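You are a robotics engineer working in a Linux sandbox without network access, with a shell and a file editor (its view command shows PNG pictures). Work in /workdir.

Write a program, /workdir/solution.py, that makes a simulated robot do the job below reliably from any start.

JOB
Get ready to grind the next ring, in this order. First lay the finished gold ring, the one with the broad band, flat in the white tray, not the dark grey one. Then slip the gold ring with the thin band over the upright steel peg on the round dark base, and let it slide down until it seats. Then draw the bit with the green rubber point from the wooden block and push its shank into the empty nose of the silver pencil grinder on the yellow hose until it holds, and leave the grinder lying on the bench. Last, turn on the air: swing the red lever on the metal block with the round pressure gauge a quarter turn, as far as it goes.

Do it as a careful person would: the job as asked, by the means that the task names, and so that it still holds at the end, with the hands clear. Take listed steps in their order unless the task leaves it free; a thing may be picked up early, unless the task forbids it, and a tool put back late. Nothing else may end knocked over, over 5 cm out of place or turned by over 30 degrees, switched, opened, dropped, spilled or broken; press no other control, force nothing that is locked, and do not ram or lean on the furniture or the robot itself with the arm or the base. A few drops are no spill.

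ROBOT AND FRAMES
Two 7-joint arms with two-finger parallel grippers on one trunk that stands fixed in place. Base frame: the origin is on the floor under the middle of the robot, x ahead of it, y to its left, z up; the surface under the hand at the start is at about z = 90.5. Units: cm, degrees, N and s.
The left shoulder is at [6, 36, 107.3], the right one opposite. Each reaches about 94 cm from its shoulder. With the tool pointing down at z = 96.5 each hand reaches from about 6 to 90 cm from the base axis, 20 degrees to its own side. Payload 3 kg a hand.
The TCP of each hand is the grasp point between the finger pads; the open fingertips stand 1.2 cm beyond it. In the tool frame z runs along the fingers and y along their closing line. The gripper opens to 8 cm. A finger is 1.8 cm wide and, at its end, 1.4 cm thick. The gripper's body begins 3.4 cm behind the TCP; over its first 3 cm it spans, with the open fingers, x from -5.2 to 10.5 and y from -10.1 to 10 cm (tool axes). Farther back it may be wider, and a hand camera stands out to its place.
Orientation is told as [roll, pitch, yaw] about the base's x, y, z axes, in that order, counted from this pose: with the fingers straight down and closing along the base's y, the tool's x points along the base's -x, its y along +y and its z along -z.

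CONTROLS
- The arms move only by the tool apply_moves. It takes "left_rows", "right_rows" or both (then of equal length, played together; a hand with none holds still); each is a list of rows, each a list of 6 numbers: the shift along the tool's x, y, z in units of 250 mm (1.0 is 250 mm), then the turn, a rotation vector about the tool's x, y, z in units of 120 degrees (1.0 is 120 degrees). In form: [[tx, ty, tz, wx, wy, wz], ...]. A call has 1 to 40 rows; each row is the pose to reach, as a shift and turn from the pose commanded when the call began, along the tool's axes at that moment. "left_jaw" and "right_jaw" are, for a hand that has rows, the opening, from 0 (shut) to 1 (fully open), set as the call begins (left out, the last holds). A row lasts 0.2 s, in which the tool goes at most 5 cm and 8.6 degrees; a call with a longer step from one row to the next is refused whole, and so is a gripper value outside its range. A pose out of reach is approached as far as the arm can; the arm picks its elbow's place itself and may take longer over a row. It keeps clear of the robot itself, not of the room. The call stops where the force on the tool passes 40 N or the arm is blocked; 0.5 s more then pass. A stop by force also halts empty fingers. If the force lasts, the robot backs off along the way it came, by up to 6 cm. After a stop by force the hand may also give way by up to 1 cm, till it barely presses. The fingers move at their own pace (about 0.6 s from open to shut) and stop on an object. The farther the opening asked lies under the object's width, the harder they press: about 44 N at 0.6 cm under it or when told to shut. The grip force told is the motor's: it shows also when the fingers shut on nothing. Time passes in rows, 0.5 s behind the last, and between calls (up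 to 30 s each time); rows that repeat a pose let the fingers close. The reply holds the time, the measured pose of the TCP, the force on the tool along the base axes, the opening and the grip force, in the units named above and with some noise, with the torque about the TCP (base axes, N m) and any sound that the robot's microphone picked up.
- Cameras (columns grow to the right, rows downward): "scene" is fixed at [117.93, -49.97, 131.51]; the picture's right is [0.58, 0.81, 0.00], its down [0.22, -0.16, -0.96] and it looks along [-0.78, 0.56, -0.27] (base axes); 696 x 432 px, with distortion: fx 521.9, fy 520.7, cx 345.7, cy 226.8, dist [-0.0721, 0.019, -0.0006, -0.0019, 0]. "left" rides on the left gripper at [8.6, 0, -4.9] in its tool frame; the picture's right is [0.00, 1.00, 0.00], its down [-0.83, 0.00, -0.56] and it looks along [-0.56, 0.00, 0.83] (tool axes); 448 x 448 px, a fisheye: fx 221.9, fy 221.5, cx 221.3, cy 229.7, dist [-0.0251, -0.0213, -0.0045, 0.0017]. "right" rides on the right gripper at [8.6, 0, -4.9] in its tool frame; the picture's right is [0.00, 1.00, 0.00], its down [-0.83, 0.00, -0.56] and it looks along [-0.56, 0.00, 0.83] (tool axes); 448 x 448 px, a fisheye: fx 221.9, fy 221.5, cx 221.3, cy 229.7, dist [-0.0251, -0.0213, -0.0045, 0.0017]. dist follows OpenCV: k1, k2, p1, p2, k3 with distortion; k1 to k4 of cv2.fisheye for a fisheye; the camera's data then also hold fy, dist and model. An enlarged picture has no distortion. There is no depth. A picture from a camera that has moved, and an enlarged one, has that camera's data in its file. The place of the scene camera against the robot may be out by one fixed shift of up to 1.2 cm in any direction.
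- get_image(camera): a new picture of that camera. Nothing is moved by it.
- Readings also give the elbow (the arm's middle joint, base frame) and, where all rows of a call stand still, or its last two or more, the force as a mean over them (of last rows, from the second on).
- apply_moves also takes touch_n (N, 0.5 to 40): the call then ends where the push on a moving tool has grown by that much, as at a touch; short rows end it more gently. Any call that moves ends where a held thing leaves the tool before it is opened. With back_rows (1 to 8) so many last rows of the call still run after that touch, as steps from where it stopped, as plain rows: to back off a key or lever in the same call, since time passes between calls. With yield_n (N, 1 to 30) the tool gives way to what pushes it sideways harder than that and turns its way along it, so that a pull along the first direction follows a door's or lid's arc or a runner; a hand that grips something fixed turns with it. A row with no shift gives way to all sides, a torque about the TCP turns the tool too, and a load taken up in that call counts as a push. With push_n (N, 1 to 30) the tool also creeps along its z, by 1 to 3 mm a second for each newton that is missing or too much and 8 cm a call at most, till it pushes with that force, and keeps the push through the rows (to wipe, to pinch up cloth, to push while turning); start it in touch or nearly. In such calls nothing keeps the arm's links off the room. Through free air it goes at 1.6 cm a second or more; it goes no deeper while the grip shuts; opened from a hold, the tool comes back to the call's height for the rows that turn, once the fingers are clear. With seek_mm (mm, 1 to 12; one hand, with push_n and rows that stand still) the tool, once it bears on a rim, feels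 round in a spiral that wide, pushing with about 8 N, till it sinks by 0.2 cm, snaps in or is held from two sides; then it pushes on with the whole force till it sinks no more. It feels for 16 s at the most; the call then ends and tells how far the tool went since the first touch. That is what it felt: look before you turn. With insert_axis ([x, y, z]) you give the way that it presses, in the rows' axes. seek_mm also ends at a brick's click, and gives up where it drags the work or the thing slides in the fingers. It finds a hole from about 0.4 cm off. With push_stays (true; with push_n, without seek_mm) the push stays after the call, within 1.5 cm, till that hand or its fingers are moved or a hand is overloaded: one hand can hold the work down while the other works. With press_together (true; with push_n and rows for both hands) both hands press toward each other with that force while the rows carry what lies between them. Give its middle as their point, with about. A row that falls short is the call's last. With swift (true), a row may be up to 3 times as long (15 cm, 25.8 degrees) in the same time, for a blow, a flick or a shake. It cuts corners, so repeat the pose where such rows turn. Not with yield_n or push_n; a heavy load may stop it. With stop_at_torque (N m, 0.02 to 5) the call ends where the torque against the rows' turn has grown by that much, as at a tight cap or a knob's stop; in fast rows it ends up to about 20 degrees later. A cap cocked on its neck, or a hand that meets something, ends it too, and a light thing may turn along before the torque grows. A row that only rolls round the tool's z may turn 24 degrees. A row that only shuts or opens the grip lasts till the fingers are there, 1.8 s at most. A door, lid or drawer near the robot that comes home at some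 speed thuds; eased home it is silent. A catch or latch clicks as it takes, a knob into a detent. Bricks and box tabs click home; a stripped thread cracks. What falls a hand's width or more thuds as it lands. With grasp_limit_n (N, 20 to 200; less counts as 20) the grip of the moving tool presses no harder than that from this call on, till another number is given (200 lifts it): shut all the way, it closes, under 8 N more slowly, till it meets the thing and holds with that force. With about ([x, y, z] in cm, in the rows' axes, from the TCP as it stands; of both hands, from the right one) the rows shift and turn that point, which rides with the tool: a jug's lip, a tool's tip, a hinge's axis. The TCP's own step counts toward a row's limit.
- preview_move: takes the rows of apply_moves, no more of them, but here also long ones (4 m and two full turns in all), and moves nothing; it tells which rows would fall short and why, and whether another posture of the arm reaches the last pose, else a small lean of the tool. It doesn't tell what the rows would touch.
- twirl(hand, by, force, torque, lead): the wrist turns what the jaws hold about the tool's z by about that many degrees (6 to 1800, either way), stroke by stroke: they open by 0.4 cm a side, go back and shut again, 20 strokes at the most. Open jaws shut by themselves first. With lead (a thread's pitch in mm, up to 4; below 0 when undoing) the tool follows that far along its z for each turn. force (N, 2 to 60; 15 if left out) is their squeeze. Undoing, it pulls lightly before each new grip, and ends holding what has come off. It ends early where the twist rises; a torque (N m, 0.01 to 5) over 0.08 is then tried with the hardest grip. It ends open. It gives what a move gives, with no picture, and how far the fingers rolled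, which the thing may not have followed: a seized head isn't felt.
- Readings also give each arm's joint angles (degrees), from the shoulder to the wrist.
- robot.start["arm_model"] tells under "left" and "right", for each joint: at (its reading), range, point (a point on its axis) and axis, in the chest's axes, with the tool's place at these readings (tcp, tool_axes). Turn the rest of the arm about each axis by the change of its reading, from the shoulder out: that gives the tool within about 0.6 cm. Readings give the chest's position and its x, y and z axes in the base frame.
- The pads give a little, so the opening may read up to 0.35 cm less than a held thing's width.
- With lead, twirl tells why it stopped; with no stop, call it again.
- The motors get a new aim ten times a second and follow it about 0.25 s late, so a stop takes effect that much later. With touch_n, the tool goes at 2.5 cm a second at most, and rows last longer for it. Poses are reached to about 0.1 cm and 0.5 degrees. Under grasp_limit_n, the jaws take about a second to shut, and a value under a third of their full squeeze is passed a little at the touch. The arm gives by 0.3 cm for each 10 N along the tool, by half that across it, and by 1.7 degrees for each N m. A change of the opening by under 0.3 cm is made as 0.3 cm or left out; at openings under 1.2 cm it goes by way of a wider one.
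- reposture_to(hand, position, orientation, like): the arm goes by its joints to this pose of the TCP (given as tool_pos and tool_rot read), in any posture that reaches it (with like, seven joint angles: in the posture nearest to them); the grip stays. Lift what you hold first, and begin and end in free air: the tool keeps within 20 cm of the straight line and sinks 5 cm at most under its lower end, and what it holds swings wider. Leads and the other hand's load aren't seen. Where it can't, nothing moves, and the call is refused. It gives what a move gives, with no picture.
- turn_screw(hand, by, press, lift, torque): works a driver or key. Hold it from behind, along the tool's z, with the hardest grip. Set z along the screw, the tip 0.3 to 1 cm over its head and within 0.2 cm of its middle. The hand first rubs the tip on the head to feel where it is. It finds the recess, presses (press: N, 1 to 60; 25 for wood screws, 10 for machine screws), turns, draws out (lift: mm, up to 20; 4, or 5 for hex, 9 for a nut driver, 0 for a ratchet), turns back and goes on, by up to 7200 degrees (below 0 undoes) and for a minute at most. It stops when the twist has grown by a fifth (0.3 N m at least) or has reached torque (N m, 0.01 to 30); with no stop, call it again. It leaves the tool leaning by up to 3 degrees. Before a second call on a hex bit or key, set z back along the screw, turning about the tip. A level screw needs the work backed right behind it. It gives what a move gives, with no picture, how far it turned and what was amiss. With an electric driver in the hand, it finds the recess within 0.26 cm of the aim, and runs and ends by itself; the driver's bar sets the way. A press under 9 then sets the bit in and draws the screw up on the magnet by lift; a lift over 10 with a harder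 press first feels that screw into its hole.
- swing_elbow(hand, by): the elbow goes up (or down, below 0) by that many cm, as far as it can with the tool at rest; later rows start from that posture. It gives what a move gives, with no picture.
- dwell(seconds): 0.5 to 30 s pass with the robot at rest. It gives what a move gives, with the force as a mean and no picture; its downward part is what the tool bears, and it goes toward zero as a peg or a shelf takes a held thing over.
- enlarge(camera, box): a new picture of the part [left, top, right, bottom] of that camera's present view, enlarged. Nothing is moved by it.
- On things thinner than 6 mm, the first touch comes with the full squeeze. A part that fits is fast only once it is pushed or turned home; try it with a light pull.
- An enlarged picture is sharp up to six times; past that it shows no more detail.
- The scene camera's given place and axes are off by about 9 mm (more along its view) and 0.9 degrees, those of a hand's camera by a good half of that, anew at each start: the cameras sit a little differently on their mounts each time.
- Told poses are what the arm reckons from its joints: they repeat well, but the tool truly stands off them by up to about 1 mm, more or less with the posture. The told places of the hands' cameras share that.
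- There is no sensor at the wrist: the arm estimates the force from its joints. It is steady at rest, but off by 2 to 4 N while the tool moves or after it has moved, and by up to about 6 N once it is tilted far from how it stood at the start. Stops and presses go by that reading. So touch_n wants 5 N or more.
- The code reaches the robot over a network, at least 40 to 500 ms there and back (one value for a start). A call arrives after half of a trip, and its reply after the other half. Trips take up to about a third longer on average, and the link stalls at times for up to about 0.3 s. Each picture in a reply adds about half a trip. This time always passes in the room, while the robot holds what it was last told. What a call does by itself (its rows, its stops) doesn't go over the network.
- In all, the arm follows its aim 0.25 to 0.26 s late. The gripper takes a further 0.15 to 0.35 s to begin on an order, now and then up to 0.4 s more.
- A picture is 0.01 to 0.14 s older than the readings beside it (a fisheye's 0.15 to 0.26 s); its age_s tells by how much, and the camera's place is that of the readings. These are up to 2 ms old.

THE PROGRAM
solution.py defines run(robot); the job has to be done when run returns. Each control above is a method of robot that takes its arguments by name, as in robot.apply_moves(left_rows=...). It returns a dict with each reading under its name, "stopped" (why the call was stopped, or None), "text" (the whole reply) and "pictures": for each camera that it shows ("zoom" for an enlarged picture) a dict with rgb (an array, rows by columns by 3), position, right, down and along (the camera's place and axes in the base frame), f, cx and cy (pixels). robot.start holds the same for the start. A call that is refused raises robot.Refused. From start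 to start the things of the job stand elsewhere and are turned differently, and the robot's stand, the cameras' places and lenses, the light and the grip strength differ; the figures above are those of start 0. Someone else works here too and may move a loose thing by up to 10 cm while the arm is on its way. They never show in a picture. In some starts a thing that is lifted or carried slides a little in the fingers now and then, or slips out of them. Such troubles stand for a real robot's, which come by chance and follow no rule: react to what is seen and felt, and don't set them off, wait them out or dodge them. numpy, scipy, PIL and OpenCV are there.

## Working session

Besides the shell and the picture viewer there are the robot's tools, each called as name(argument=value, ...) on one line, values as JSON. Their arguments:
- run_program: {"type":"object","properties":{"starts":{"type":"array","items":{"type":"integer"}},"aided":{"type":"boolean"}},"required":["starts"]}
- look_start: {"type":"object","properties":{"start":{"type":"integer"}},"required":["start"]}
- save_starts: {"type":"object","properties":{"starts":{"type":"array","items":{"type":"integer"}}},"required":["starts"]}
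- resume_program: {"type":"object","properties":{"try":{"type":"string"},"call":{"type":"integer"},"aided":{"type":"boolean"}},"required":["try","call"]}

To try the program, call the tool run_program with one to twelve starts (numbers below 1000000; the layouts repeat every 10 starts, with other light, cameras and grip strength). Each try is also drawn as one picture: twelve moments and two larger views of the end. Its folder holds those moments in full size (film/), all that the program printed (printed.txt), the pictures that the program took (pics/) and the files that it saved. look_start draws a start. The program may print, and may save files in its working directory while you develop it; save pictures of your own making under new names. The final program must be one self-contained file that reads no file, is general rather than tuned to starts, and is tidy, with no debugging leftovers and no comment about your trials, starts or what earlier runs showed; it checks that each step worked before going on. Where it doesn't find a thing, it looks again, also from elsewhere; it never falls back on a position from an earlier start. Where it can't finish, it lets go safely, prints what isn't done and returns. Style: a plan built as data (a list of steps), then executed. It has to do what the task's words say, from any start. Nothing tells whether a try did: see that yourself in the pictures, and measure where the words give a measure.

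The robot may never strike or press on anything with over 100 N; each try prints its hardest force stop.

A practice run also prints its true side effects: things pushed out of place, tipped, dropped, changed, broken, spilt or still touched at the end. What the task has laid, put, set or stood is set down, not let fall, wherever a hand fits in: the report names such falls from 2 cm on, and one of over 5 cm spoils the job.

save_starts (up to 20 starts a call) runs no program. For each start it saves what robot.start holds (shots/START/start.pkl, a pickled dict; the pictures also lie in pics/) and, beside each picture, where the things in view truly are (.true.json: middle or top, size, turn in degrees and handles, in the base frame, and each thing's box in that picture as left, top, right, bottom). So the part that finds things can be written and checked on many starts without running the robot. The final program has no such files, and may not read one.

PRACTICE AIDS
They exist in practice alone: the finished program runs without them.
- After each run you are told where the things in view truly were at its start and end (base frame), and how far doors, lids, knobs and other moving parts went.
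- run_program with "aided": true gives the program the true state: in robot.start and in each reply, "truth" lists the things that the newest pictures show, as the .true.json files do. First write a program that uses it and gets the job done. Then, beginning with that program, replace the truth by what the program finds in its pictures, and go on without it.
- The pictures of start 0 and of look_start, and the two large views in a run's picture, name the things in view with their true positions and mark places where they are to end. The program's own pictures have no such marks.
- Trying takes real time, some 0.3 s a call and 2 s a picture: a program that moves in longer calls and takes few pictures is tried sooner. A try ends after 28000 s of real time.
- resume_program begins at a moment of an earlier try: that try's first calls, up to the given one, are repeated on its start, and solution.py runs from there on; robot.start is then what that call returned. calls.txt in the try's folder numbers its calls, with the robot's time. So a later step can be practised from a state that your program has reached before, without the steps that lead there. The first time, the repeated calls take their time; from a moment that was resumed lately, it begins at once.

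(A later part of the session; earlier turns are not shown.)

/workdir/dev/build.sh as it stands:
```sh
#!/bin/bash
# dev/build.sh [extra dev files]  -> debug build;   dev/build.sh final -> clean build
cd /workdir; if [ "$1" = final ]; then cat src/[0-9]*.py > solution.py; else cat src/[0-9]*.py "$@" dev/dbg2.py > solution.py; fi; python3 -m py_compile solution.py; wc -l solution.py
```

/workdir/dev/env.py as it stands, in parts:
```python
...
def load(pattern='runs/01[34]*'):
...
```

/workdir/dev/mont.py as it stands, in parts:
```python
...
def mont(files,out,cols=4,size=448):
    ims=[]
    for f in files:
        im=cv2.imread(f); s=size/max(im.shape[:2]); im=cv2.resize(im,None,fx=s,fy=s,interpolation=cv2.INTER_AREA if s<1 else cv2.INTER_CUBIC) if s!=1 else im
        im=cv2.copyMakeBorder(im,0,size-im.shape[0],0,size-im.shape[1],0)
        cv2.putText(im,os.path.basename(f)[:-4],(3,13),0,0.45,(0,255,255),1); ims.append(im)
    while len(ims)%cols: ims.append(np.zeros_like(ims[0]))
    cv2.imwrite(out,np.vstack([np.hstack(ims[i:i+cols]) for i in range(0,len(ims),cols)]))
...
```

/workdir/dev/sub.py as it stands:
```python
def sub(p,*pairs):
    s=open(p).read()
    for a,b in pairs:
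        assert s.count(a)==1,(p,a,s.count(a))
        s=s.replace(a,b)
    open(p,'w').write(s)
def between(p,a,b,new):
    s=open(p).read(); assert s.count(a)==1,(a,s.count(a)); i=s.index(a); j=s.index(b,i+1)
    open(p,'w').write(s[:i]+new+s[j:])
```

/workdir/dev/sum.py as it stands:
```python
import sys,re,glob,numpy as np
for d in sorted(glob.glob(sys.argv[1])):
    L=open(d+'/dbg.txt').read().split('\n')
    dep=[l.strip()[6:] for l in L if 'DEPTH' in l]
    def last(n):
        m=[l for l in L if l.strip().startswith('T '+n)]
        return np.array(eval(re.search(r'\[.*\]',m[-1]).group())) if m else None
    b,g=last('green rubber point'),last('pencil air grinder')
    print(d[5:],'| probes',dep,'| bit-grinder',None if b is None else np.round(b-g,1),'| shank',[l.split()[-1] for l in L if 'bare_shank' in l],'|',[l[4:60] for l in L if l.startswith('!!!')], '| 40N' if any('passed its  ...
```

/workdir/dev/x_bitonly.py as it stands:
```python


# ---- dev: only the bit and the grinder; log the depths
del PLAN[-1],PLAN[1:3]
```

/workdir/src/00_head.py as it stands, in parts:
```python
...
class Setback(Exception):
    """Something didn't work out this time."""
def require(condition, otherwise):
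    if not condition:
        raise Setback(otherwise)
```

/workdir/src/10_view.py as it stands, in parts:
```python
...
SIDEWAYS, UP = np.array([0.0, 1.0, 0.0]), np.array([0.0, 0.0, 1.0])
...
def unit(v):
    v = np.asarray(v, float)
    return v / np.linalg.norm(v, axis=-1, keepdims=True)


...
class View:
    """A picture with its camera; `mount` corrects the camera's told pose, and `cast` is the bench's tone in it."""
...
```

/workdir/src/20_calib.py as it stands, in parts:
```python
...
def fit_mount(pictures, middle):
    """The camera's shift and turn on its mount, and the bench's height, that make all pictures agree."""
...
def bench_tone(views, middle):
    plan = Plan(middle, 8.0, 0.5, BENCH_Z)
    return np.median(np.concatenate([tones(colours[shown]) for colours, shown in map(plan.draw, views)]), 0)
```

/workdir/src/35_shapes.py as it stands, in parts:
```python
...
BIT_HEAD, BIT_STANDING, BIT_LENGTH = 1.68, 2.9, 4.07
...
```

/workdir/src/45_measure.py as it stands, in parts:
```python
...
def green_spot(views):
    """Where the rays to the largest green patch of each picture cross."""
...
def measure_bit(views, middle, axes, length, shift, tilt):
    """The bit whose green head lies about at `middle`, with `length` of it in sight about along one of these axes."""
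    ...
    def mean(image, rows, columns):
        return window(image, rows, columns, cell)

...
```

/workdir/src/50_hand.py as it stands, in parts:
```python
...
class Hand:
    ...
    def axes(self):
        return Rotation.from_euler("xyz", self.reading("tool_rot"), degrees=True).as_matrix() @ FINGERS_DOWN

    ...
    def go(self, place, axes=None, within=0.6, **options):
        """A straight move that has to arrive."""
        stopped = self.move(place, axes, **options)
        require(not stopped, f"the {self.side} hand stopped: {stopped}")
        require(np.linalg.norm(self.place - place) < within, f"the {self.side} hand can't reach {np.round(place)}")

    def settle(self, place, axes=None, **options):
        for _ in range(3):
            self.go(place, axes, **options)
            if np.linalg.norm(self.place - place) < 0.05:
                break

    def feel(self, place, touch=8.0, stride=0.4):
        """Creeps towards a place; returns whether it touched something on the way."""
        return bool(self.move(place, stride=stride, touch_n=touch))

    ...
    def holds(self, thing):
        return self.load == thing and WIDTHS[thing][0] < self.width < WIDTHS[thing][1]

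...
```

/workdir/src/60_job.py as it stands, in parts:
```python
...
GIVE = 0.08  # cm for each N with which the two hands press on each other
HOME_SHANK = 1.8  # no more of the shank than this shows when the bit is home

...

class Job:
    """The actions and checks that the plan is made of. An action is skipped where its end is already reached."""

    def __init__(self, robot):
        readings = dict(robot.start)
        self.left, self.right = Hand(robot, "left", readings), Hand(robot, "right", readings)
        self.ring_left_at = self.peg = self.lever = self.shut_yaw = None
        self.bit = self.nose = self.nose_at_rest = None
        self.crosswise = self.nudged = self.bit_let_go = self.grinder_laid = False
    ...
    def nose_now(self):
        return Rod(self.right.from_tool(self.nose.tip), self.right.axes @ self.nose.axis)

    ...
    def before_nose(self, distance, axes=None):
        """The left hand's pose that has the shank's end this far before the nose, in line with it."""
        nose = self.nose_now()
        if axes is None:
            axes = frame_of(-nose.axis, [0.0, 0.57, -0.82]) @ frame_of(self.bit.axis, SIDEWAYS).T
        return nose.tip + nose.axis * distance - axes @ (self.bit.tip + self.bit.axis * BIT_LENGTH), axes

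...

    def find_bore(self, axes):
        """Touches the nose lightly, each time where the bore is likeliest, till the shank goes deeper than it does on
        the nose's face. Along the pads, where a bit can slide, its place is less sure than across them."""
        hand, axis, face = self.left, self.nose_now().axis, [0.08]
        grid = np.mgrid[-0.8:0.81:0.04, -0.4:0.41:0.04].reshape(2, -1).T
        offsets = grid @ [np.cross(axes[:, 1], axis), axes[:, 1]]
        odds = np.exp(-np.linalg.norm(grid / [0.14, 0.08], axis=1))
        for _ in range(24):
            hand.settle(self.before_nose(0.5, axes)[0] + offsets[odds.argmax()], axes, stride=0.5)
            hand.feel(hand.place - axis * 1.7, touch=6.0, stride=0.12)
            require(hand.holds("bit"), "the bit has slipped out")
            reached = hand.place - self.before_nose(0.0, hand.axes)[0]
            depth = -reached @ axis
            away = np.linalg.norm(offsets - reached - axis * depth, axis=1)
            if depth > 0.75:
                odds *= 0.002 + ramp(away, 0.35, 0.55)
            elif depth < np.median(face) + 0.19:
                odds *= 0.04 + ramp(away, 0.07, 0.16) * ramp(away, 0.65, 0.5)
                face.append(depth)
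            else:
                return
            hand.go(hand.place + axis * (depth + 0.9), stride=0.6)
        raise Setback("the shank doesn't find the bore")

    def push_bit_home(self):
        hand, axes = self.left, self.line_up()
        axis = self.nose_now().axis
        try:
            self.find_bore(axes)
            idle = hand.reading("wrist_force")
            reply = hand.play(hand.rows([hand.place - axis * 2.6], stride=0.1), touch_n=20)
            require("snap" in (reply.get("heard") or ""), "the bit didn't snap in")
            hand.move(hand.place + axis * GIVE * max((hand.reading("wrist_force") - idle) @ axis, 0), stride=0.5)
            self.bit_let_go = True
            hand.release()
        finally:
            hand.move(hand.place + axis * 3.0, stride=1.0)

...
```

run_program(starts=[74,76,77], aided=true)

```text
start 74: the program ran to its end; ended at 378 s after 210 calls; force stops 0; side effects: none; picture: runs/036_start74/film.png
truly, at the start (base frame, cm): broad cast ring middle [48.1, 15.8, 90.8], turned -10.0 degrees; white ring tray top [51.1, 47.1, 90.8], turned -98.0 degrees; rough ring middle [41.5, 20.6, 90.7], turned -155.0 degrees; steel ring peg top [48.7, -8.0, 94.4], turned 92.0 degrees; pencil air grinder middle [62.5, -10.2, 91.5], turned 80.0 degrees; red air cock middle [69.0, -33.7, 96.7], turned to 0.0 degrees (shut 0.0, open 90.0); wooden ring stick middle [66.8, 26.0, 91.6], turned 94.0 degrees; red rouge bar middle [75.0, 19.0, 91.6], turned 100.0 degrees; cotton polishing mop middle [71.0, -50.5, 102.0], turned to 0.0 degrees (shut 0.0, open 360.0); white felt bob middle [81.0, 10.0, 93.5], turned 90.0 degrees; yellow grinder hose middle [71.3, -21.8, 91.8]; green rubber point middle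 [81.1, 4.1, 93.6], turned 90.0 degrees; yellow polishing cloth middle [75.2, 40.3, 90.6], its own corners [[84.0, 31.8, 90.6], [83.6, 48.6, 90.7], [66.9, 48.4, 90.8], [67.2, 31.7, 90.6]], 100% lying open; wooden bit block middle [81.0, 7.0, 91.5], turned 90.0 degrees; blow gun trigger middle [67.2, -1.3, 91.4], turned to -0.0 degrees (shut 0.0, open 14.0); blue blow gun middle [69.6, 1.5, 91.4], turned 90.0 degrees
truly, at the end (base frame, cm): broad cast ring middle [51.0, 47.0, 91.2], turned -9.0 degrees; white ring tray top [51.1, 47.0, 90.8], turned -98.0 degrees; rough ring middle [48.6, -8.0, 95.4], turned -164.0 degrees; steel ring peg top [48.7, -8.0, 94.4], turned 92.0 degrees; pencil air grinder middle [62.5, -10.3, 91.5], turned 81.0 degrees; red air cock middle [70.8, -32.0, 96.7], turned to 90.0 degrees (shut 0.0, open 90.0); white ring tray middle [51.1, 47.0, 91.3], turned -98.0 degrees; wooden ring stick middle [66.8, 26.0, 91.6], turned 94.0 degrees; vice jaw middle [38.2, -62.0, 97.5], slid to -0.0 (shut 0.0, open 8.0); yellow polishing cloth middle [75.2, 40.3, 90.6], its own corners [[84.0, 31.8, 90.6], [83.6, 48.6, 90.7], [66.9, 48.4, 90.8], [67.2, 31.7, 90.6]], 100% lying open; red rouge bar middle [75.0, 19.0, 91.6], turned 100.0 degrees; vice screw bar middle [30.7, -62.0, 95.1], turned to -0.0 degrees (shut 0.0, open 200.0); cotton polishing mop middle [71.0, -50.5, 102.0], turned to 0.0 degrees (shut 0.0, open 360.0); white felt bob middle [81.0, 10.1, 93.5], turned 91.0 degrees; press ram middle [88.0, 56.0, 104.2], slid to 0.0 (shut 0.0, open 4.2); blow gun trigger middle [67.2, -1.3, 91.4], turned to -0.0 degrees (shut 0.0, open 14.0)
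truly, parts that move: red air cock turns from 0 (shut) to 90 (open) degrees: 0 at the start, 0 to 90 on the way, 90 at the end; cotton polishing mop turns from 0 (shut) to 360 (open) degrees: 0 at the start, 0 to 0 on the way, 0 at the end; blow gun trigger turns from 0 (shut) to 14 (open) degrees: -0 at the start, -0 to -0 on the way, -0 at the end; vice jaw slides from 0 (shut) to 80 (open) mm: -0 at the start, -0 to -0 on the way, -0 at the end; vice screw bar turns from 0 (shut) to 200 (open) degrees: -0 at the start, -0 to -0 on the way, -0 at the end; knurled throttle collar turns from 0 (shut) to 90 (open) degrees: 0 at the start, 0 to 0 on the way, 0 at the end; press ram slides from 0 (shut) to 42 (open) mm: 0 at the start, 0 to 0 on the way, 0 at the end; bench scale tare button slides from 0 (shut) to 2 (open) mm: -0 at the start, -0 to -0 on the way, -0 at the end
All done.

start 76: the program ran to its end; ended at 318 s after 187 calls; force stops 0; side effects: none; picture: runs/036_start76/film.png
truly, at the start (base frame, cm): broad cast ring middle [46.5, 23.2, 90.8], turned 10.0 degrees; white ring tray top [46.1, 33.8, 90.8], turned -8.0 degrees; rough ring middle [45.7, -5.8, 90.7], turned 51.0 degrees; steel ring peg top [44.6, 5.2, 94.4], turned 47.0 degrees; pencil air grinder middle [62.5, -5.2, 91.5], turned 80.0 degrees; red air cock middle [69.0, -28.7, 96.7], turned to 0.0 degrees (shut 0.0, open 90.0); wooden ring stick middle [66.8, 31.0, 91.6], turned 94.0 degrees; cotton polishing mop middle [71.0, -45.5, 102.0], turned to 0.0 degrees (shut 0.0, open 360.0); yellow grinder hose middle [71.3, -16.8, 91.8]; white ring tray middle [46.1, 33.8, 91.3], turned -8.0 degrees; steel ring peg middle [44.6, 5.2, 94.7], turned 47.0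 degrees; knurled throttle collar middle [60.2, -5.1, 91.4], turned to 0.0 degrees (shut 0.0, open 90.0); red rouge bar middle [75.0, 24.0, 91.6], turned 100.0 degrees; blow gun trigger middle [67.2, 3.7, 91.4], turned to -0.0 degrees (shut 0.0, open 14.0); white felt bob middle [81.0, 15.0, 93.5], turned 90.0 degrees; blue blow gun middle [69.6, 6.5, 91.4], turned 90.0 degrees
truly, at the end (base frame, cm): broad cast ring middle [46.0, 33.9, 91.2], turned 0.0 degrees; white ring tray top [46.1, 33.8, 90.8], turned -8.0 degrees; rough ring middle [44.7, 5.2, 95.4], turned -16.0 degrees; steel ring peg top [44.6, 5.2, 94.4], turned 47.0 degrees; pencil air grinder middle [62.5, -5.1, 91.5], turned 81.0 degrees; red air cock middle [70.8, -27.0, 96.7], turned to 90.0 degrees (shut 0.0, open 90.0); white ring tray middle [46.1, 33.8, 91.3], turned -8.0 degrees; wooden ring stick middle [66.8, 31.0, 91.6], turned 94.0 degrees; vice jaw middle [38.2, -57.0, 97.5], slid to -0.0 (shut 0.0, open 8.0); red rouge bar middle [75.0, 24.0, 91.6], turned 100.0 degrees; vice screw bar middle [30.7, -57.0, 95.1], turned to -0.0 degrees (shut 0.0, open 200.0); yellow polishing cloth middle [75.2, 45.3, 90.6], its own corners [[84.0, 36.8, 90.6], [83.6, 53.6, 90.7], [66.9, 53.4, 90.8], [67.2, 36.7, 90.6]], 100% lying open; cotton polishing mop middle [71.0, -45.5, 102.0], turned to 0.0 degrees (shut 0.0, open 360.0); steel ring peg middle [44.6, 5.2, 94.7], turned 47.0 degrees; white felt bob middle [81.1, 15.4, 93.5], turned 96.0 degrees; blow gun trigger middle [67.2, 3.7, 91.4], turned to -0.0 degrees (shut 0.0, open 14.0)
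truly, parts that move: red air cock turns from 0 (shut) to 90 (open) degrees: 0 at the start, 0 to 90 on the way, 90 at the end; cotton polishing mop turns from 0 (shut) to 360 (open) degrees: 0 at the start, 0 to 0 on the way, 0 at the end; knurled throttle collar turns from 0 (shut) to 90 (open) degrees: 0 at the start, 0 to 0.1 on the way, 0 at the end; blow gun trigger turns from 0 (shut) to 14 (open) degrees: -0 at the start, -0 to -0 on the way, -0 at the end; vice jaw slides from 0 (shut) to 80 (open) mm: -0 at the start, -0 to -0 on the way, -0 at the end; vice screw bar turns from 0 (shut) to 200 (open) degrees: -0 at the start, -0 to -0 on the way, -0 at the end; press ram slides from 0 (shut) to 42 (open) mm: 0 at the start, 0 to 0 on the way, 0 at the end; blue cleaner button slides from 0 (shut) to 2 (open) mm: -0 at the start, -0 to -0 on the way, -0 at the end
All done.

start 77: the program ran to its end; ended at 284 s after 176 calls; force stops 0; side effects: none; picture: runs/036_start77/film.png
truly, at the start (base frame, cm): broad cast ring middle [35.0, 40.0, 90.8], turned 12.0 degrees; white ring tray top [50.0, 41.6, 90.8], turned -80.0 degrees; rough ring middle [53.2, 6.7, 90.7], turned -176.0 degrees; steel ring peg top [45.9, 25.5, 94.4], turned 102.0 degrees; pencil air grinder middle [57.5, -5.2, 91.5], turned 80.0 degrees; red air cock middle [64.0, -28.8, 96.7], turned to 0.0 degrees (shut 0.0, open 90.0); steel ring peg middle [45.9, 25.5, 94.7], turned 102.0 degrees; white ring tray middle [50.0, 41.6, 91.3], turned -80.0 degrees; wooden ring stick middle [61.8, 31.0, 91.6], turned 94.0 degrees; knurled throttle collar middle [55.2, -5.1, 91.4], turned to 0.0 degrees (shut 0.0, open 90.0); red rouge bar middle [70.0, 24.0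, 91.6], turned 100.0 degrees; yellow polishing cloth middle [70.2, 45.2, 90.6], its own corners [[79.0, 36.8, 90.6], [78.6, 53.5, 90.7], [61.9, 53.3, 90.8], [62.2, 36.7, 90.6]], 100% lying open; blow gun trigger middle [62.2, 3.7, 91.4], turned to -0.0 degrees (shut 0.0, open 14.0); yellow grinder hose middle [66.2, -16.8, 91.8]; blue blow gun middle [64.6, 6.5, 91.4], turned 90.0 degrees
truly, at the end (base frame, cm): broad cast ring middle [49.9, 42.0, 91.2], turned 11.0 degrees; white ring tray top [50.0, 41.6, 90.8], turned -80.0 degrees; rough ring middle [45.8, 25.4, 95.4], turned -151.0 degrees; steel ring peg top [45.9, 25.4, 94.4], turned 102.0 degrees; pencil air grinder middle [57.9, -5.0, 91.5], turned 80.0 degrees; red air cock middle [65.8, -27.0, 96.7], turned to 90.0 degrees (shut 0.0, open 90.0); white ring tray middle [50.0, 41.6, 91.3], turned -80.0 degrees; steel ring peg middle [45.9, 25.4, 94.7], turned 102.0 degrees; wooden ring stick middle [61.8, 31.0, 91.6], turned 94.0 degrees; red rouge bar middle [70.0, 24.0, 91.6], turned 100.0 degrees; vice jaw middle [33.2, -57.0, 97.5], slid to -0.0 (shut 0.0, open 8.0); yellow polishing cloth middle [70.2, 45.2, 90.6], its own corners [[79.0, 36.8, 90.6], [78.6, 53.5, 90.7], [61.9, 53.3, 90.8], [62.2, 36.7, 90.6]], 100% lying open; cotton polishing mop middle [66.0, -45.6, 102.0], turned to 0.0 degrees (shut 0.0, open 360.0); vice screw bar middle [25.7, -57.0, 95.1], turned to -0.0 degrees (shut 0.0, open 200.0); white felt bob middle [76.0, 15.0, 93.5], turned 93.0 degrees; blow gun trigger middle [62.2, 3.6, 91.4], turned to -0.0 degrees (shut 0.0, open 14.0)
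truly, parts that move: red air cock turns from 0 (shut) to 90 (open) degrees: 0 at the start, 0 to 90 on the way, 90 at the end; knurled throttle collar turns from 0 (shut) to 90 (open) degrees: 0 at the start, 0 to 0 on the way, -0 at the end; blow gun trigger turns from 0 (shut) to 14 (open) degrees: -0 at the start, -0 to -0 on the way, -0 at the end; vice jaw slides from 0 (shut) to 80 (open) mm: -0 at the start, -0 to -0 on the way, -0 at the end; cotton polishing mop turns from 0 (shut) to 360 (open) degrees: 0 at the start, 0 to 0 on the way, 0 at the end; vice screw bar turns from 0 (shut) to 200 (open) degrees: -0 at the start, -0 to -0 on the way, -0 at the end; press ram slides from 0 (shut) to 42 (open) mm: 0 at the start, 0 to 0 on the way, 0 at the end; bench scale tare button slides from 0 (shut) to 2 (open) mm: -0 at the start, -0 to -0 on the way, -0 at the end
All done.
```

```bash
cd /workdir; python3 dev/sum.py 'runs/036*' | sed "s/', '/; /g; s/ off//g"
```

```text
036_start74 | probes ['0.21 [-0.05 -0.  ]; -0.08 [ 0.07 -0.02]; -0.10 [-0.23 -0.01]; -0.08 [0.2  0.08]; -0.09 [0.03 0.14]; -0.08 [-0.13  0.12]; -0.10 [ 0.21 -0.12]; -0.10 [-0.03 -0.22]; -0.10 [-0.21 -0.17]; -0.07 [ 0.07 -0.11]; 0.25 [-0.05 -0.07]'] | bit-grinder [ 8.5 -0.3  0.2] | shank ['1.20'] | [] 
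036_start76 | probes ['0.20 [-0.05  0.02]; -0.15 [ 0.13 -0.06]; -0.16 [-0.2   0.08]; -0.11 [0.14 0.06]; 0.25 [-0.07 -0.02]'] | bit-grinder [ 8.5 -0.1  0.2] | shank ['1.22'] | [] 
036_start77 | probes ['0.31 [0.01 0.  ]'] | bit-grinder [ 8.5 -0.3  0.2] | shank ['1.20'] | [] 
```

```bash
cd /workdir; python3 - <<'EOF'
import glob,re
for d in sorted(glob.glob('runs/02[6-9]*')+glob.glob('runs/03[0-2]*')):
    try: L=open(d+'/dbg.txt').read().split('\n')
    except: continue
    o=[]
    for l in L:
        if 'DEPTH' in l: o.append(l.split()[1])
        elif "'touch_n': 20" in l and l.split()[1]=='L': o.append('SNAP' if 'snap' in l else 'nosnap')
        elif l.startswith('!!!') and o and o[-1]!='|': o.append('|')
    if o: print(d[5:],' '.join(o)[:260])
EOF
cat dev/t_probe.py
```

```text
026_start51 SNAP
026_start53 SNAP
027_start31 0.24 SNAP
027_start52 0.40 SNAP
027_start54 0.35 SNAP
027_start55 0.23 SNAP
028_start54 0.25 SNAP
028_start57 0.00 | 0.00 | 0.00 | 0.00 | 0.00 | 0.00 | 0.00 | 0.00 | 0.00 | 0.00
028_start58 -0.04 | -0.04 | -0.09 | -0.11 | -0.11 | -0.14 | -0.14 | -0.14 | -0.14 | -0.14
028_start60 0.24 SNAP
028_start62 0.37 SNAP
030_start56 0.00 |
030_start57 0.21 nosnap | 0.21 | 0.21 | 0.39 nosnap | 0.71 SNAP |
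030_start58 0.00 | 0.00 | 0.00 |
031_start56 0.34 SNAP
031_start57 -0.08 0.22 SNAP
031_start58 0.41 SNAP
032_start56 -0.02 -0.01 -0.04 -0.01 -0.03 -0.01 0.03 -0.06 -0.03 -0.04 -0.03 -0.02 -0.01 -0.00 -0.03 0.00 -0.02 1.01 1.02 | 0.37 SNAP
import numpy as np
def ramp(v,a,b): return np.clip((v-a)/(b-a),0,1)
r=np.random.default_rng(0)
for sig in ([.06,.05],[.15,.09],[.3,.12]):
    N=[]
    for t in range(1000):
        c=r.normal(0,sig); f0=r.normal(0,.08); face=[.08]
        grid=np.mgrid[-0.8:0.81:0.04,-0.4:0.41:0.04].reshape(2,-1).T; odds=np.exp(-np.linalg.norm(grid/[.14,.08],axis=1))
        for n in range(1,25):
            p=grid[odds.argmax()]+r.normal(0,.05,2); d=np.linalg.norm(p-c); away=np.linalg.norm(grid-p,axis=1)
            depth=f0+r.normal(0,.025)+(1 if d>.5 else .36 if d<.11 else 0)
            if depth>.75: odds*=.002+ramp(away,.35,.55)
            elif depth<np.median(face)+.19: odds*=.04+ramp(away,.07,.16)*ramp(away,.65,.5); face.append(depth)
            else: break
        else: n=99
        N.append(n if d<.11 or n==99 else 100)
    N=np.array(N); print(sig,np.percentile(N,[50,75,90,97]),(N==99).mean(),(N==100).mean())
```

```bash
cd /workdir; python3 - <<'EOF'
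exec(open('dev/sub.py').read())
between('src/60_job.py','    def find_bore(self, axes):','    def push_bit_home(self):','''    def find_bore(self, axes):
        """Touches the nose lightly, each time where the bore is likeliest, till the shank goes deeper than it does on
        the nose's face. Along the pads, where a bit can slide, its place is less sure than across them."""
        hand, axis, touches, face = self.left, self.nose_now().axis, [], 0.0
        grid = np.mgrid[-0.8:0.81:0.04, -0.4:0.41:0.04].reshape(2, -1).T
        offsets = grid @ [np.cross(axes[:, 1], axis), axes[:, 1]]
        seen_odds = np.exp(-np.linalg.norm(grid / [0.14, 0.08], axis=1))
        for _ in range(24):
            odds = np.prod([seen_odds, *[bore_odds(away, depth - face) for away, depth in touches]], axis=0)
            hand.settle(self.before_nose(0.5, axes)[0] + offsets[odds.argmax()], axes, stride=0.5)
            hand.feel(hand.place - axis * 1.7, touch=6.0, stride=0.12)
            require(hand.holds("bit"), "the bit has slipped out")
            reached = hand.place - self.before_nose(0.0, hand.axes)[0]
            depth = -reached @ axis
            if IN_BORE < depth - face < PAST_NOSE:
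                return
            hand.go(hand.place + axis * (depth + 0.9), stride=0.6)
            touches.append((np.linalg.norm(offsets - reached - axis * depth, axis=1), depth))
            face = np.median([0.0, *[depth for _, depth in touches if depth < PAST_NOSE]])
        raise Setback("the shank doesn't find the bore")

''')
sub('src/60_job.py',
('''HOME_SHANK = 1.8 ''','''IN_BORE, PAST_NOSE = 0.17, 0.75  # a shank lightly pushed this far beyond the nose's face is in the bore, or beside it
HOME_SHANK = 1.8 '''),
('''class Job:''','''def bore_odds(away, depth):
    """What a touch that went this far beyond the nose's face tells of the odds that the bore is so far away from it."""
    if depth > PAST_NOSE:
        return 0.002 + ramp(away, 0.35, 0.55)
    if depth > IN_BORE:
        return 0.04 + ramp(away, 0.16, 0.07)
    return 0.04 + ramp(away, 0.07, 0.16) * ramp(away, 0.65, 0.5)


class Job:'''))
EOF
cat > dev/t_probe.py <<'EOF'
import numpy as np
def ramp(v,a,b): return np.clip((v-a)/(b-a),0,1)
IN_BORE,PAST_NOSE=.17,.75
def bore_odds(away,depth):
    if depth>PAST_NOSE: return .002+ramp(away,.35,.55)
    if depth>IN_BORE: return .04+ramp(away,.16,.07)
    return .04+ramp(away,.07,.16)*ramp(away,.65,.5)
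r=np.random.default_rng(0)
grid=np.mgrid[-0.8:0.81:0.04,-0.4:0.41:0.04].reshape(2,-1).T; o0=np.exp(-np.linalg.norm(grid/[.14,.08],axis=1))
for sig,fs in (([.06,.05],.05),([.06,.05],.1),([.15,.09],.08),([.3,.12],.1)):
    N=[]
    for t in range(1000):
        c=r.normal(0,sig); f0=r.normal(-.07,fs); T=[]; face=0
        for n in range(1,25):
            odds=np.prod([o0,*[bore_odds(a,d-face) for a,d in T]],axis=0)
            p=grid[odds.argmax()]+r.normal(0,.05,2); d=np.linalg.norm(p-c)
            depth=f0+r.normal(0,.025)+(1 if d>.5 else .35 if d<.11 else 0)
            if IN_BORE<depth-face<PAST_NOSE: break
            T.append((np.linalg.norm(grid-p,axis=1),depth)); face=np.median([0,*[d for _,d in T if d<PAST_NOSE]])
        else: n=99
        N.append(n if d<.11 or n==99 else 100)
    N=np.array(N); print(sig,fs,np.percentile(N,[50,75,90,97]),'timeout',(N==99).mean(),'false',(N==100).mean())
EOF
python3 dev/t_probe.py; awk 'length>120{print FILENAME":"FNR": "$0}' src/*.py; cat runs/035_start80/calls.txt | sed -n '105,330p' | awk '{printf "%s:%s ", $1, substr($4,1,1)}' | cut -c1-1500
```

```text
[0.06, 0.05] 0.05 [1. 2. 3. 6.] timeout 0.0 false 0.0
[0.06, 0.05] 0.1 [1. 2. 5. 7.] timeout 0.0 false 0.003
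[0.15, 0.09] 0.08 [ 3.  5.  8. 11.] timeout 0.0 false 0.001
[0.3, 0.12] 0.1 [ 5.  8. 11. 14.] timeout 0.002 false 0.016
105:a 106:e 107:a 108:e 109:a 110:e 111:a 112:a 113:a 114:a 115:a 116:a 117:a 118:a 119:a 120:a 121:g 122:a 123:g 124:a 125:g 126:a 127:g 128:a 129:g 130:a 131:e 132:a 133:e 134:a 135:e 136:a 137:a 138:a 139:a 140:a 141:a 142:a 143:a 144:a 145:g 146:a 147:g 148:a 149:g 150:a 151:g 152:a 153:g 154:a 155:e 156:a 157:e 158:a 159:e 160:a 161:e 162:a 163:a 164:a 165:a 166:a 167:a 168:a 169:a 170:a 171:g 172:a 173:g 174:a 175:g 176:a 177:g 178:a 179:g 180:a 181:e 182:a 183:e 184:a 185:e 186:a 187:e 188:a 189:a 190:a 191:a 192:a 193:a 194:a 195:a 196:a 197:a 198:a 199:a 200:e 201:a 202:e 203:a 204:g 205:a 206:g 207:a 208:g 209:a 210:g 211:a 212:g 213:a 214:e 215:a 216:e 217:a 218:e 219:a 220:e 221:a 222:a 223:a 224:a 225:a 226:a 227:a 228:a 229:a 230:a 231:a 232:a 233:e 234:a 235:e 236:a 237:g 238:a 239:g 240:a 241:g 242:a 243:g 244:a 245:g 246:a 247:e 248:a 249:e 250:a 251:e 252:a 253:e 254:a 255:a 256:a 257:a 258:a 259:a 260:a 261:a 262:a 263:g 264:a 265:g 266:a 267:e 268:a 269:a 270:a 271:a 272:a 273:a 274:a 275:a 276:a 277:e 278:a 279:a 280:e 281:a 282:a 283:a 284:a 285:a 286:a 287:a 288:a 289:a 290:a 291:a 292:a 293:a 294:a 295:a 296:a 297:a 298:a 299:a 300:a 301:a 302:a 303:a 304:a 305:a 306:a 307:a 308:a 309:a 310:a 311:a 312:a 313:a 314:a 315:a 316:a 317:e 318:a 319:a 320:a 321:a 322:a 323:a 324:a 325:a 326:a 327:e 328:e 329:a 330:e 
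```

```bash
cd /workdir; dev/build.sh dev/x_bitonly.py; sed -n 1,200p runs/034_start70/dbg.txt | grep -n "" | sed -n 186,203p | cut -c1-170
```

```text
1617 solution.py
186: q0.95    measure_bit ([81.18  9.18 95.65] [-0.03 -0.06 -1.  ])
187:110 L {'left_rows': 6} [81.21, 9.23, 98.51] [-0.2, -22.4, -19.7] F[0.5, 1.9, 1.5] w2.46   t 164.6
188:111 enlarge {'camera': 'left', 'box': [179, 214, 273, 308]}
189: q0.98    measure_bit ([81.31  9.22 95.52] [-0.02 -0.06 -1.  ])
190:112 L {'left_rows': 2} [81.23, 9.17, 97.24] [-0.2, -22.4, -19.6] F[1.3, 0.7, 2.5] w2.46   t 165.8
191:113 L {'left_rows': 2} [81.37, 9.12, 97.25] [-0.2, -22.4, -19.6] F[0.6, 1.3, 0.7] w2.46   t 166.8
192:114 L {'left_rows': 2} [81.24, 9.15, 97.25] [-0.2, -22.4, -19.6] F[0.4, 0.8, -0.2] w2.46   t 167.8
193:115 L {'touch_n': 8.0, 'left_rows': 8} [81.29, 9.2, 94.8] [-0.2, -22.4, -19.6] F[1.6, -0.3, 2.3] w2.46   t 170.0
194:116 L {'left_rows': 3, 'left_jaw': 0.0} [81.29, 9.19, 94.82] [-0.2, -22.4, -19.6] F[1.7, -0.4, 2.1] w0.54   t 171.6
195:      T green rubber point [81.2, 9.3, 93.6] 2
196:117 L {'left_rows': 7} [81.32, 9.26, 97.8] [-0.2, -22.4, -19.6] F[0.5, 1.0, 0.7] w0.54   t 173.6
197:      T green rubber point [81.2, 9.3, 96.5] 2
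198:118 L {'left_rows': 5} [81.3, 9.2, 104.77] [-0.2, -22.4, -19.6] F[-1.3, 2.5, 1.2] w0.54   t 175.2
199:      T green rubber point [81.2, 9.3, 103.5] 2
200:119 L {'left_rows': 4} [79.19, 9.96, 110.31] [-0.2, -22.4, -19.6] F[-0.8, 2.1, 1.4] w0.54   t 176.6
```

run_program(starts=[80,52,54], aided=true)

```text
start 80: the program ran to its end; ended at 183 s after 105 calls; force stops 0; side effects: none; picture: runs/037_start80/film.png
truly, at the start (base frame, cm): broad cast ring middle [56.2, 8.3, 90.8], turned -55.0 degrees; white ring tray top [50.7, 46.3, 90.8], turned 179.0 degrees; rough ring middle [60.1, 21.9, 90.7], turned -97.0 degrees; steel ring peg top [48.2, -7.0, 94.4], turned 179.0 degrees; pencil air grinder middle [62.5, -5.2, 91.5], turned 79.0 degrees; red air cock middle [69.0, -28.8, 96.7], turned to 0.0 degrees (shut 0.0, open 90.0); cotton polishing mop middle [71.0, -45.6, 102.0], turned to 0.0 degrees (shut 0.0, open 360.0); wooden ring stick middle [66.8, 31.0, 91.6], turned 94.0 degrees; yellow grinder hose middle [71.6, -17.0, 91.9]; white ring tray middle [50.7, 46.3, 91.3], turned 179.0 degrees; steel ring peg middle [48.2, -7.0, 94.7], turned 179.0 degrees; knurled throttle collar middle [60.2, -5.1, 91.4], turned to 0.0 degrees (shut 0.0, open 90.0); blow gun trigger middle [67.2, 3.7, 91.4], turned to -0.0 degrees (shut 0.0, open 14.0); red rouge bar middle [75.0, 24.0, 91.6], turned 100.0 degrees; blue blow gun middle [69.6, 6.5, 91.4], turned 90.0 degrees
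truly, at the end (base frame, cm): broad cast ring middle [56.2, 8.3, 90.8], turned -55.0 degrees; white ring tray top [50.7, 46.3, 90.8], turned 179.0 degrees; rough ring middle [60.1, 21.9, 90.7], turned -97.0 degrees; steel ring peg top [48.2, -7.0, 94.4], turned 179.0 degrees; pencil air grinder middle [62.8, -4.9, 91.5], turned 79.0 degrees; red air cock middle [69.0, -28.8, 96.7], turned to 0.0 degrees (shut 0.0, open 90.0); white ring tray middle [50.7, 46.3, 91.3], turned 179.0 degrees; wooden ring stick middle [66.8, 31.0, 91.6], turned 94.0 degrees; vice jaw middle [38.2, -57.0, 97.5], slid to -0.0 (shut 0.0, open 8.0); red rouge bar middle [75.0, 24.0, 91.6], turned 100.0 degrees; vice screw bar middle [30.7, -57.0, 95.1], turned to -0.0 degrees (shut 0.0, open 200.0); yellow polishing cloth middle [75.2, 45.2, 90.6], its own corners [[84.0, 36.8, 90.6], [83.6, 53.5, 90.7], [66.9, 53.3, 90.8], [67.2, 36.7, 90.6]], 100% lying open; cotton polishing mop middle [71.0, -45.6, 102.0], turned to 0.0 degrees (shut 0.0, open 360.0); white felt bob middle [81.1, 15.4, 93.5], turned 90.0 degrees; blow gun trigger middle [67.2, 3.7, 91.4], turned to -0.0 degrees (shut 0.0, open 14.0); blue blow gun middle [69.6, 6.5, 91.4], turned 90.0 degrees
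truly, parts that move: red air cock turns from 0 (shut) to 90 (open) degrees: 0 at the start, 0 to 0 on the way, 0 at the end; cotton polishing mop turns from 0 (shut) to 360 (open) degrees: 0 at the start, 0 to 0 on the way, 0 at the end; knurled throttle collar turns from 0 (shut) to 90 (open) degrees: 0 at the start, 0 to 0 on the way, 0 at the end; blow gun trigger turns from 0 (shut) to 14 (open) degrees: -0 at the start, -0 to -0 on the way, -0 at the end; vice jaw slides from 0 (shut) to 80 (open) mm: -0 at the start, -0 to -0 on the way, -0 at the end; vice screw bar turns from 0 (shut) to 200 (open) degrees: -0 at the start, -0 to -0 on the way, -0 at the end; press ram slides from 0 (shut) to 42 (open) mm: 0 at the start, 0 to 0 on the way, 0 at the end
All done.

start 52: the program ran to its end; ended at 171 s after 102 calls; force stops 0; side effects: none; picture: runs/037_start52/film.png
truly, at the start (base frame, cm): broad cast ring middle [57.4, 31.4, 90.8], turned 157.0 degrees; white ring tray top [53.0, 48.7, 90.8], turned -6.0 degrees; rough ring middle [52.5, 29.2, 90.7], turned 154.0 degrees; steel ring peg top [46.7, 4.6, 94.4], turned 23.0 degrees; pencil air grinder middle [67.5, -5.2, 91.5], turned 80.0 degrees; red air cock middle [74.0, -28.7, 96.7], turned to 0.0 degrees (shut 0.0, open 90.0); cotton polishing mop middle [76.0, -45.5, 102.0], turned to 0.0 degrees (shut 0.0, open 360.0); steel ring peg middle [46.7, 4.6, 94.7], turned 23.0 degrees; yellow grinder hose middle [76.3, -16.8, 91.8]; knurled throttle collar middle [65.2, -5.1, 91.4], turned to 0.0 degrees (shut 0.0, open 90.0); wooden ring stick middle [71.8, 31.0, 91.6], turned 94.0 degrees; white ring tray middle [53.0, 48.7, 91.3], turned -6.0 degrees; blue blow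 gun hose middle [81.8, -4.8, 91.0]; blow gun trigger middle [72.2, 3.7, 91.4], turned to -0.0 degrees (shut 0.0, open 14.0); blue blow gun middle [74.6, 6.5, 91.4], turned 90.0 degrees; red rouge bar middle [80.0, 24.0, 91.6], turned 100.0 degrees
truly, at the end (base frame, cm): broad cast ring middle [57.4, 31.4, 90.8], turned 157.0 degrees; white ring tray top [53.0, 48.7, 90.8], turned -6.0 degrees; rough ring middle [52.5, 29.2, 90.7], turned 154.0 degrees; steel ring peg top [46.7, 4.6, 94.4], turned 23.0 degrees; pencil air grinder middle [67.8, -5.5, 91.4], turned 81.0 degrees; red air cock middle [74.0, -28.7, 96.7], turned to 0.0 degrees (shut 0.0, open 90.0); white ring tray middle [53.0, 48.7, 91.3], turned -6.0 degrees; vice jaw middle [43.2, -57.0, 97.5], slid to -0.0 (shut 0.0, open 8.0); wooden ring stick middle [71.8, 31.0, 91.6], turned 94.0 degrees; vice screw bar middle [35.7, -57.0, 95.1], turned to -0.0 degrees (shut 0.0, open 200.0); red rouge bar middle [80.0, 24.0, 91.6], turned 100.0 degrees; steel ring peg middle [46.7, 4.6, 94.7], turned 23.0 degrees; yellow polishing cloth middle [80.2, 45.3, 90.6], its own corners [[89.0, 36.8, 90.6], [88.6, 53.6, 90.7], [71.9, 53.4, 90.8], [72.2, 36.7, 90.6]], 100% lying open; cotton polishing mop middle [76.0, -45.5, 102.0], turned to 0.0 degrees (shut 0.0, open 360.0); blow gun trigger middle [72.2, 3.7, 91.4], turned to -0.0 degrees (shut 0.0, open 14.0); white felt bob middle [86.0, 15.1, 93.5], turned 91.0 degrees
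truly, parts that move: red air cock turns from 0 (shut) to 90 (open) degrees: 0 at the start, 0 to 0 on the way, 0 at the end; cotton polishing mop turns from 0 (shut) to 360 (open) degrees: 0 at the start, 0 to 0 on the way, 0 at the end; knurled throttle collar turns from 0 (shut) to 90 (open) degrees: 0 at the start, 0 to 0 on the way, 0 at the end; blow gun trigger turns from 0 (shut) to 14 (open) degrees: -0 at the start, -0 to -0 on the way, -0 at the end; vice jaw slides from 0 (shut) to 80 (open) mm: -0 at the start, -0 to -0 on the way, -0 at the end; vice screw bar turns from 0 (shut) to 200 (open) degrees: -0 at the start, -0 to -0 on the way, -0 at the end; press ram slides from 0 (shut) to 42 (open) mm: 0 at the start, 0 to 0 on the way, 0 at the end
All done.

start 54: the program ran to its end; ended at 207 s after 106 calls; force stops 0; side effects: none; picture: runs/037_start54/film.png
truly, at the start (base frame, cm): broad cast ring middle [48.1, 15.8, 90.8], turned -10.0 degrees; white ring tray top [51.1, 47.1, 90.8], turned -98.0 degrees; rough ring middle [41.5, 20.6, 90.7], turned -155.0 degrees; steel ring peg top [48.7, -8.0, 94.4], turned 92.0 degrees; pencil air grinder middle [62.5, -10.2, 91.5], turned 80.0 degrees; red air cock middle [69.0, -33.7, 96.7], turned to 0.0 degrees (shut 0.0, open 90.0); steel ring peg middle [48.7, -8.0, 94.7], turned 92.0 degrees; knurled throttle collar middle [60.2, -10.1, 91.4], turned to 0.0 degrees (shut 0.0, open 90.0); yellow grinder hose middle [71.3, -21.8, 91.8]; blow gun trigger middle [67.2, -1.3, 91.4], turned to -0.0 degrees (shut 0.0, open 14.0); blue blow gun middle [69.6, 1.5, 91.4], turned 90.0 degrees; blue blow gun hose middle [76.8, -9.8, 91.0]; wooden ring stick middle [66.8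, 26.0, 91.6], turned 94.0 degrees; cotton polishing mop middle [71.0, -50.5, 102.0], turned to 0.0 degrees (shut 0.0, open 360.0); white ring tray middle [51.1, 47.1, 91.3], turned -98.0 degrees
truly, at the end (base frame, cm): broad cast ring middle [48.1, 15.8, 90.8], turned -10.0 degrees; white ring tray top [51.1, 47.1, 90.8], turned -98.0 degrees; rough ring middle [41.5, 20.6, 90.7], turned -155.0 degrees; steel ring peg top [48.7, -8.0, 94.4], turned 92.0 degrees; pencil air grinder middle [62.8, -10.1, 91.5], turned 79.0 degrees; red air cock middle [69.0, -33.7, 96.7], turned to 0.0 degrees (shut 0.0, open 90.0); white ring tray middle [51.1, 47.1, 91.3], turned -98.0 degrees; wooden ring stick middle [66.8, 26.0, 91.6], turned 94.0 degrees; vice jaw middle [38.2, -62.0, 97.5], slid to -0.0 (shut 0.0, open 8.0); yellow polishing cloth middle [75.2, 40.3, 90.6], its own corners [[84.0, 31.8, 90.6], [83.6, 48.6, 90.7], [66.9, 48.4, 90.8], [67.2, 31.7, 90.6]], 100% lying open; red rouge bar middle [75.0, 19.0, 91.6], turned 100.0 degrees; vice screw bar middle [30.7, -62.0, 95.1], turned to -0.0 degrees (shut 0.0, open 200.0); cotton polishing mop middle [71.0, -50.5, 102.0], turned to 0.0 degrees (shut 0.0, open 360.0); white felt bob middle [81.1, 10.3, 93.5], turned 91.0 degrees; press ram middle [88.0, 56.0, 104.2], slid to 0.0 (shut 0.0, open 4.2); blow gun trigger middle [67.2, -1.3, 91.4], turned to -0.0 degrees (shut 0.0, open 14.0)
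truly, parts that move: red air cock turns from 0 (shut) to 90 (open) degrees: 0 at the start, 0 to 0 on the way, 0 at the end; knurled throttle collar turns from 0 (shut) to 90 (open) degrees: 0 at the start, 0 to 0 on the way, 0 at the end; blow gun trigger turns from 0 (shut) to 14 (open) degrees: -0 at the start, -0 to -0 on the way, -0 at the end; cotton polishing mop turns from 0 (shut) to 360 (open) degrees: 0 at the start, 0 to 0 on the way, 0 at the end; vice jaw slides from 0 (shut) to 80 (open) mm: -0 at the start, -0 to -0 on the way, -0 at the end; vice screw bar turns from 0 (shut) to 200 (open) degrees: -0 at the start, -0 to -0 on the way, -0 at the end; press ram slides from 0 (shut) to 42 (open) mm: 0 at the start, 0 to 0 on the way, 0 at the end; bench scale tare button slides from 0 (shut) to 2 (open) mm: -0 at the start, -0 to -0 on the way, -0 at the end
All done.
```

```bash
cd /workdir; python3 dev/sum.py 'runs/037*' | sed "s/', '/; /g; s/ off//g"
```

```text
037_start52 | probes ['0.25 [ 0.04 -0.03]'] | bit-grinder [ 8.5 -0.2  0.2] | shank ['1.22'] | [] 
037_start54 | probes ['0.28 [-0.01  0.06]'] | bit-grinder [ 8.5 -0.5  0.2] | shank ['1.26'] | [] 
037_start80 | probes ['0.27 [-0.04  0.04]'] | bit-grinder [ 8.5 -0.5  0.2] | shank ['1.26'] | [] 
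```

```bash
cd /workdir; python3 - <<'EOF'
import glob,sys
sys.path.insert(0,'dev'); from mont import mont
d='runs/035_start80'
calls=[l.split() for l in open(d+'/calls.txt')]; e=[int(c[0]) for c in calls if c[3]=='enlarge']
z=sorted(glob.glob(d+'/pics/*_zoom.png')); print(len(e),len(z))
m=dict(zip(e,z)); import shutil,os
os.makedirs('v/t',exist_ok=True); fs=[]
for n in (131,155,181,183,200,202,214,216,218,233,235,247,249,251,267):
    if n in m: shutil.copy(m[n],f'v/t/{n}.png'); fs.append(f'v/t/{n}.png')
mont(fs,'v/a.png',5,250)
EOF
```

```text
64 64
```

View /workdir/v/a.png

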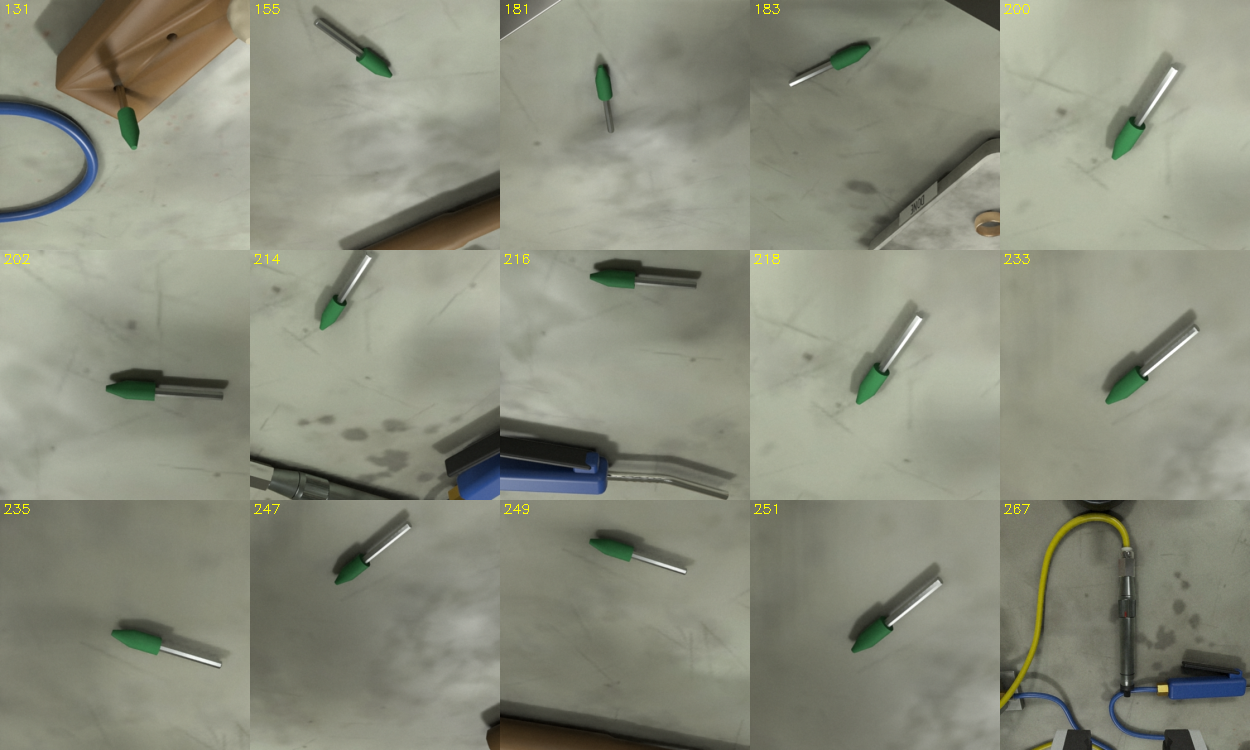

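```bash
cd /workdir; dev/build.sh final >/dev/null; cat > dev/t_80.py <<'EOF'
import glob,json,sys,cv2,numpy as np
sys.path.insert(0,'.'); from solution import *
np.set_printoptions(precision=2,suppress=True)
d='runs/035_start80'
calls=[l.split() for l in open(d+'/calls.txt')]; e=[int(c[0]) for c in calls if c[3]=='enlarge']
z=sorted(glob.glob(d+'/pics/*_zoom.png')); m=dict(zip(e,z))
def pic(f):
    p=json.load(open(f[:-4]+'.json')); p['rgb']=cv2.imread(f)[...,::-1].copy(); return p
P=[pic(f) for f in z[:7]]; spot=np.array([53,21,90.5]); mount,bench=fit_mount(P,spot); cast=bench_tone([View(p,mount) for p in P],spot); print(mount,bench)
for a,b in ((155,157),(181,183),(200,202),(218,220),(233,235),(251,253)):
    views=[View(pic(m[n]),mount,cast) for n in (a,b)]; place=green_spot(views)
    flat=measure_bit(views,place,map(along,range(0,360,15)),BIT_LENGTH,shift=.35,tilt=(.12,.025))
    slopes=[unit(flat.axis+UP*r) for r in (0,.2,-.2,.4,-.4)] if flat else []
    bit=measure_bit(views,place,slopes,BIT_LENGTH,shift=.2,tilt=(.1,.045))
    print(a,place,flat and flat.tip,flat and flat.axis,'|',bit and (bit.tip,bit.axis))
EOF
python3 dev/t_80.py
```

```text
[ 0.37  0.04 -0.51 -0.19 -0.16 -0.57] 90.44126911342825
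155 [53.99 32.58 90.84] [54.95 32.71 90.82] [-0.99 -0.14  0.02] | (array([54.95, 32.72, 90.82]), array([-0.99, -0.14,  0.03]))
181 [43.25 33.74 90.84] [42.39 34.21 90.82] [ 0.88 -0.47 -0.01] | (array([42.38, 34.21, 90.84]), array([ 0.88, -0.47, -0.03]))
200 [55.2   8.12 90.87] [55.22  7.15 90.83] [ 0.01  1.   -0.01] | (array([55.2 ,  7.15, 90.89]), array([ 0.05,  0.99, -0.12]))
218 [55.21  8.11 90.85] [55.28  7.16 90.71] [ 0.02  1.   -0.03] | (array([55.28,  7.01, 90.79]), array([ 0.07,  0.99, -0.16]))
233 [51.1  25.25 90.84] [51.27 24.14 90.63] [0.02 1.   0.01] | (array([51.24, 24.12, 90.68]), array([ 0.13,  0.98, -0.17]))
251 [51.05 25.27 90.87] [51.08 24.3  90.82] [0.   1.   0.04] | (array([51.14, 24.21, 90.74]), array([ 0.07,  0.99, -0.08]))
```

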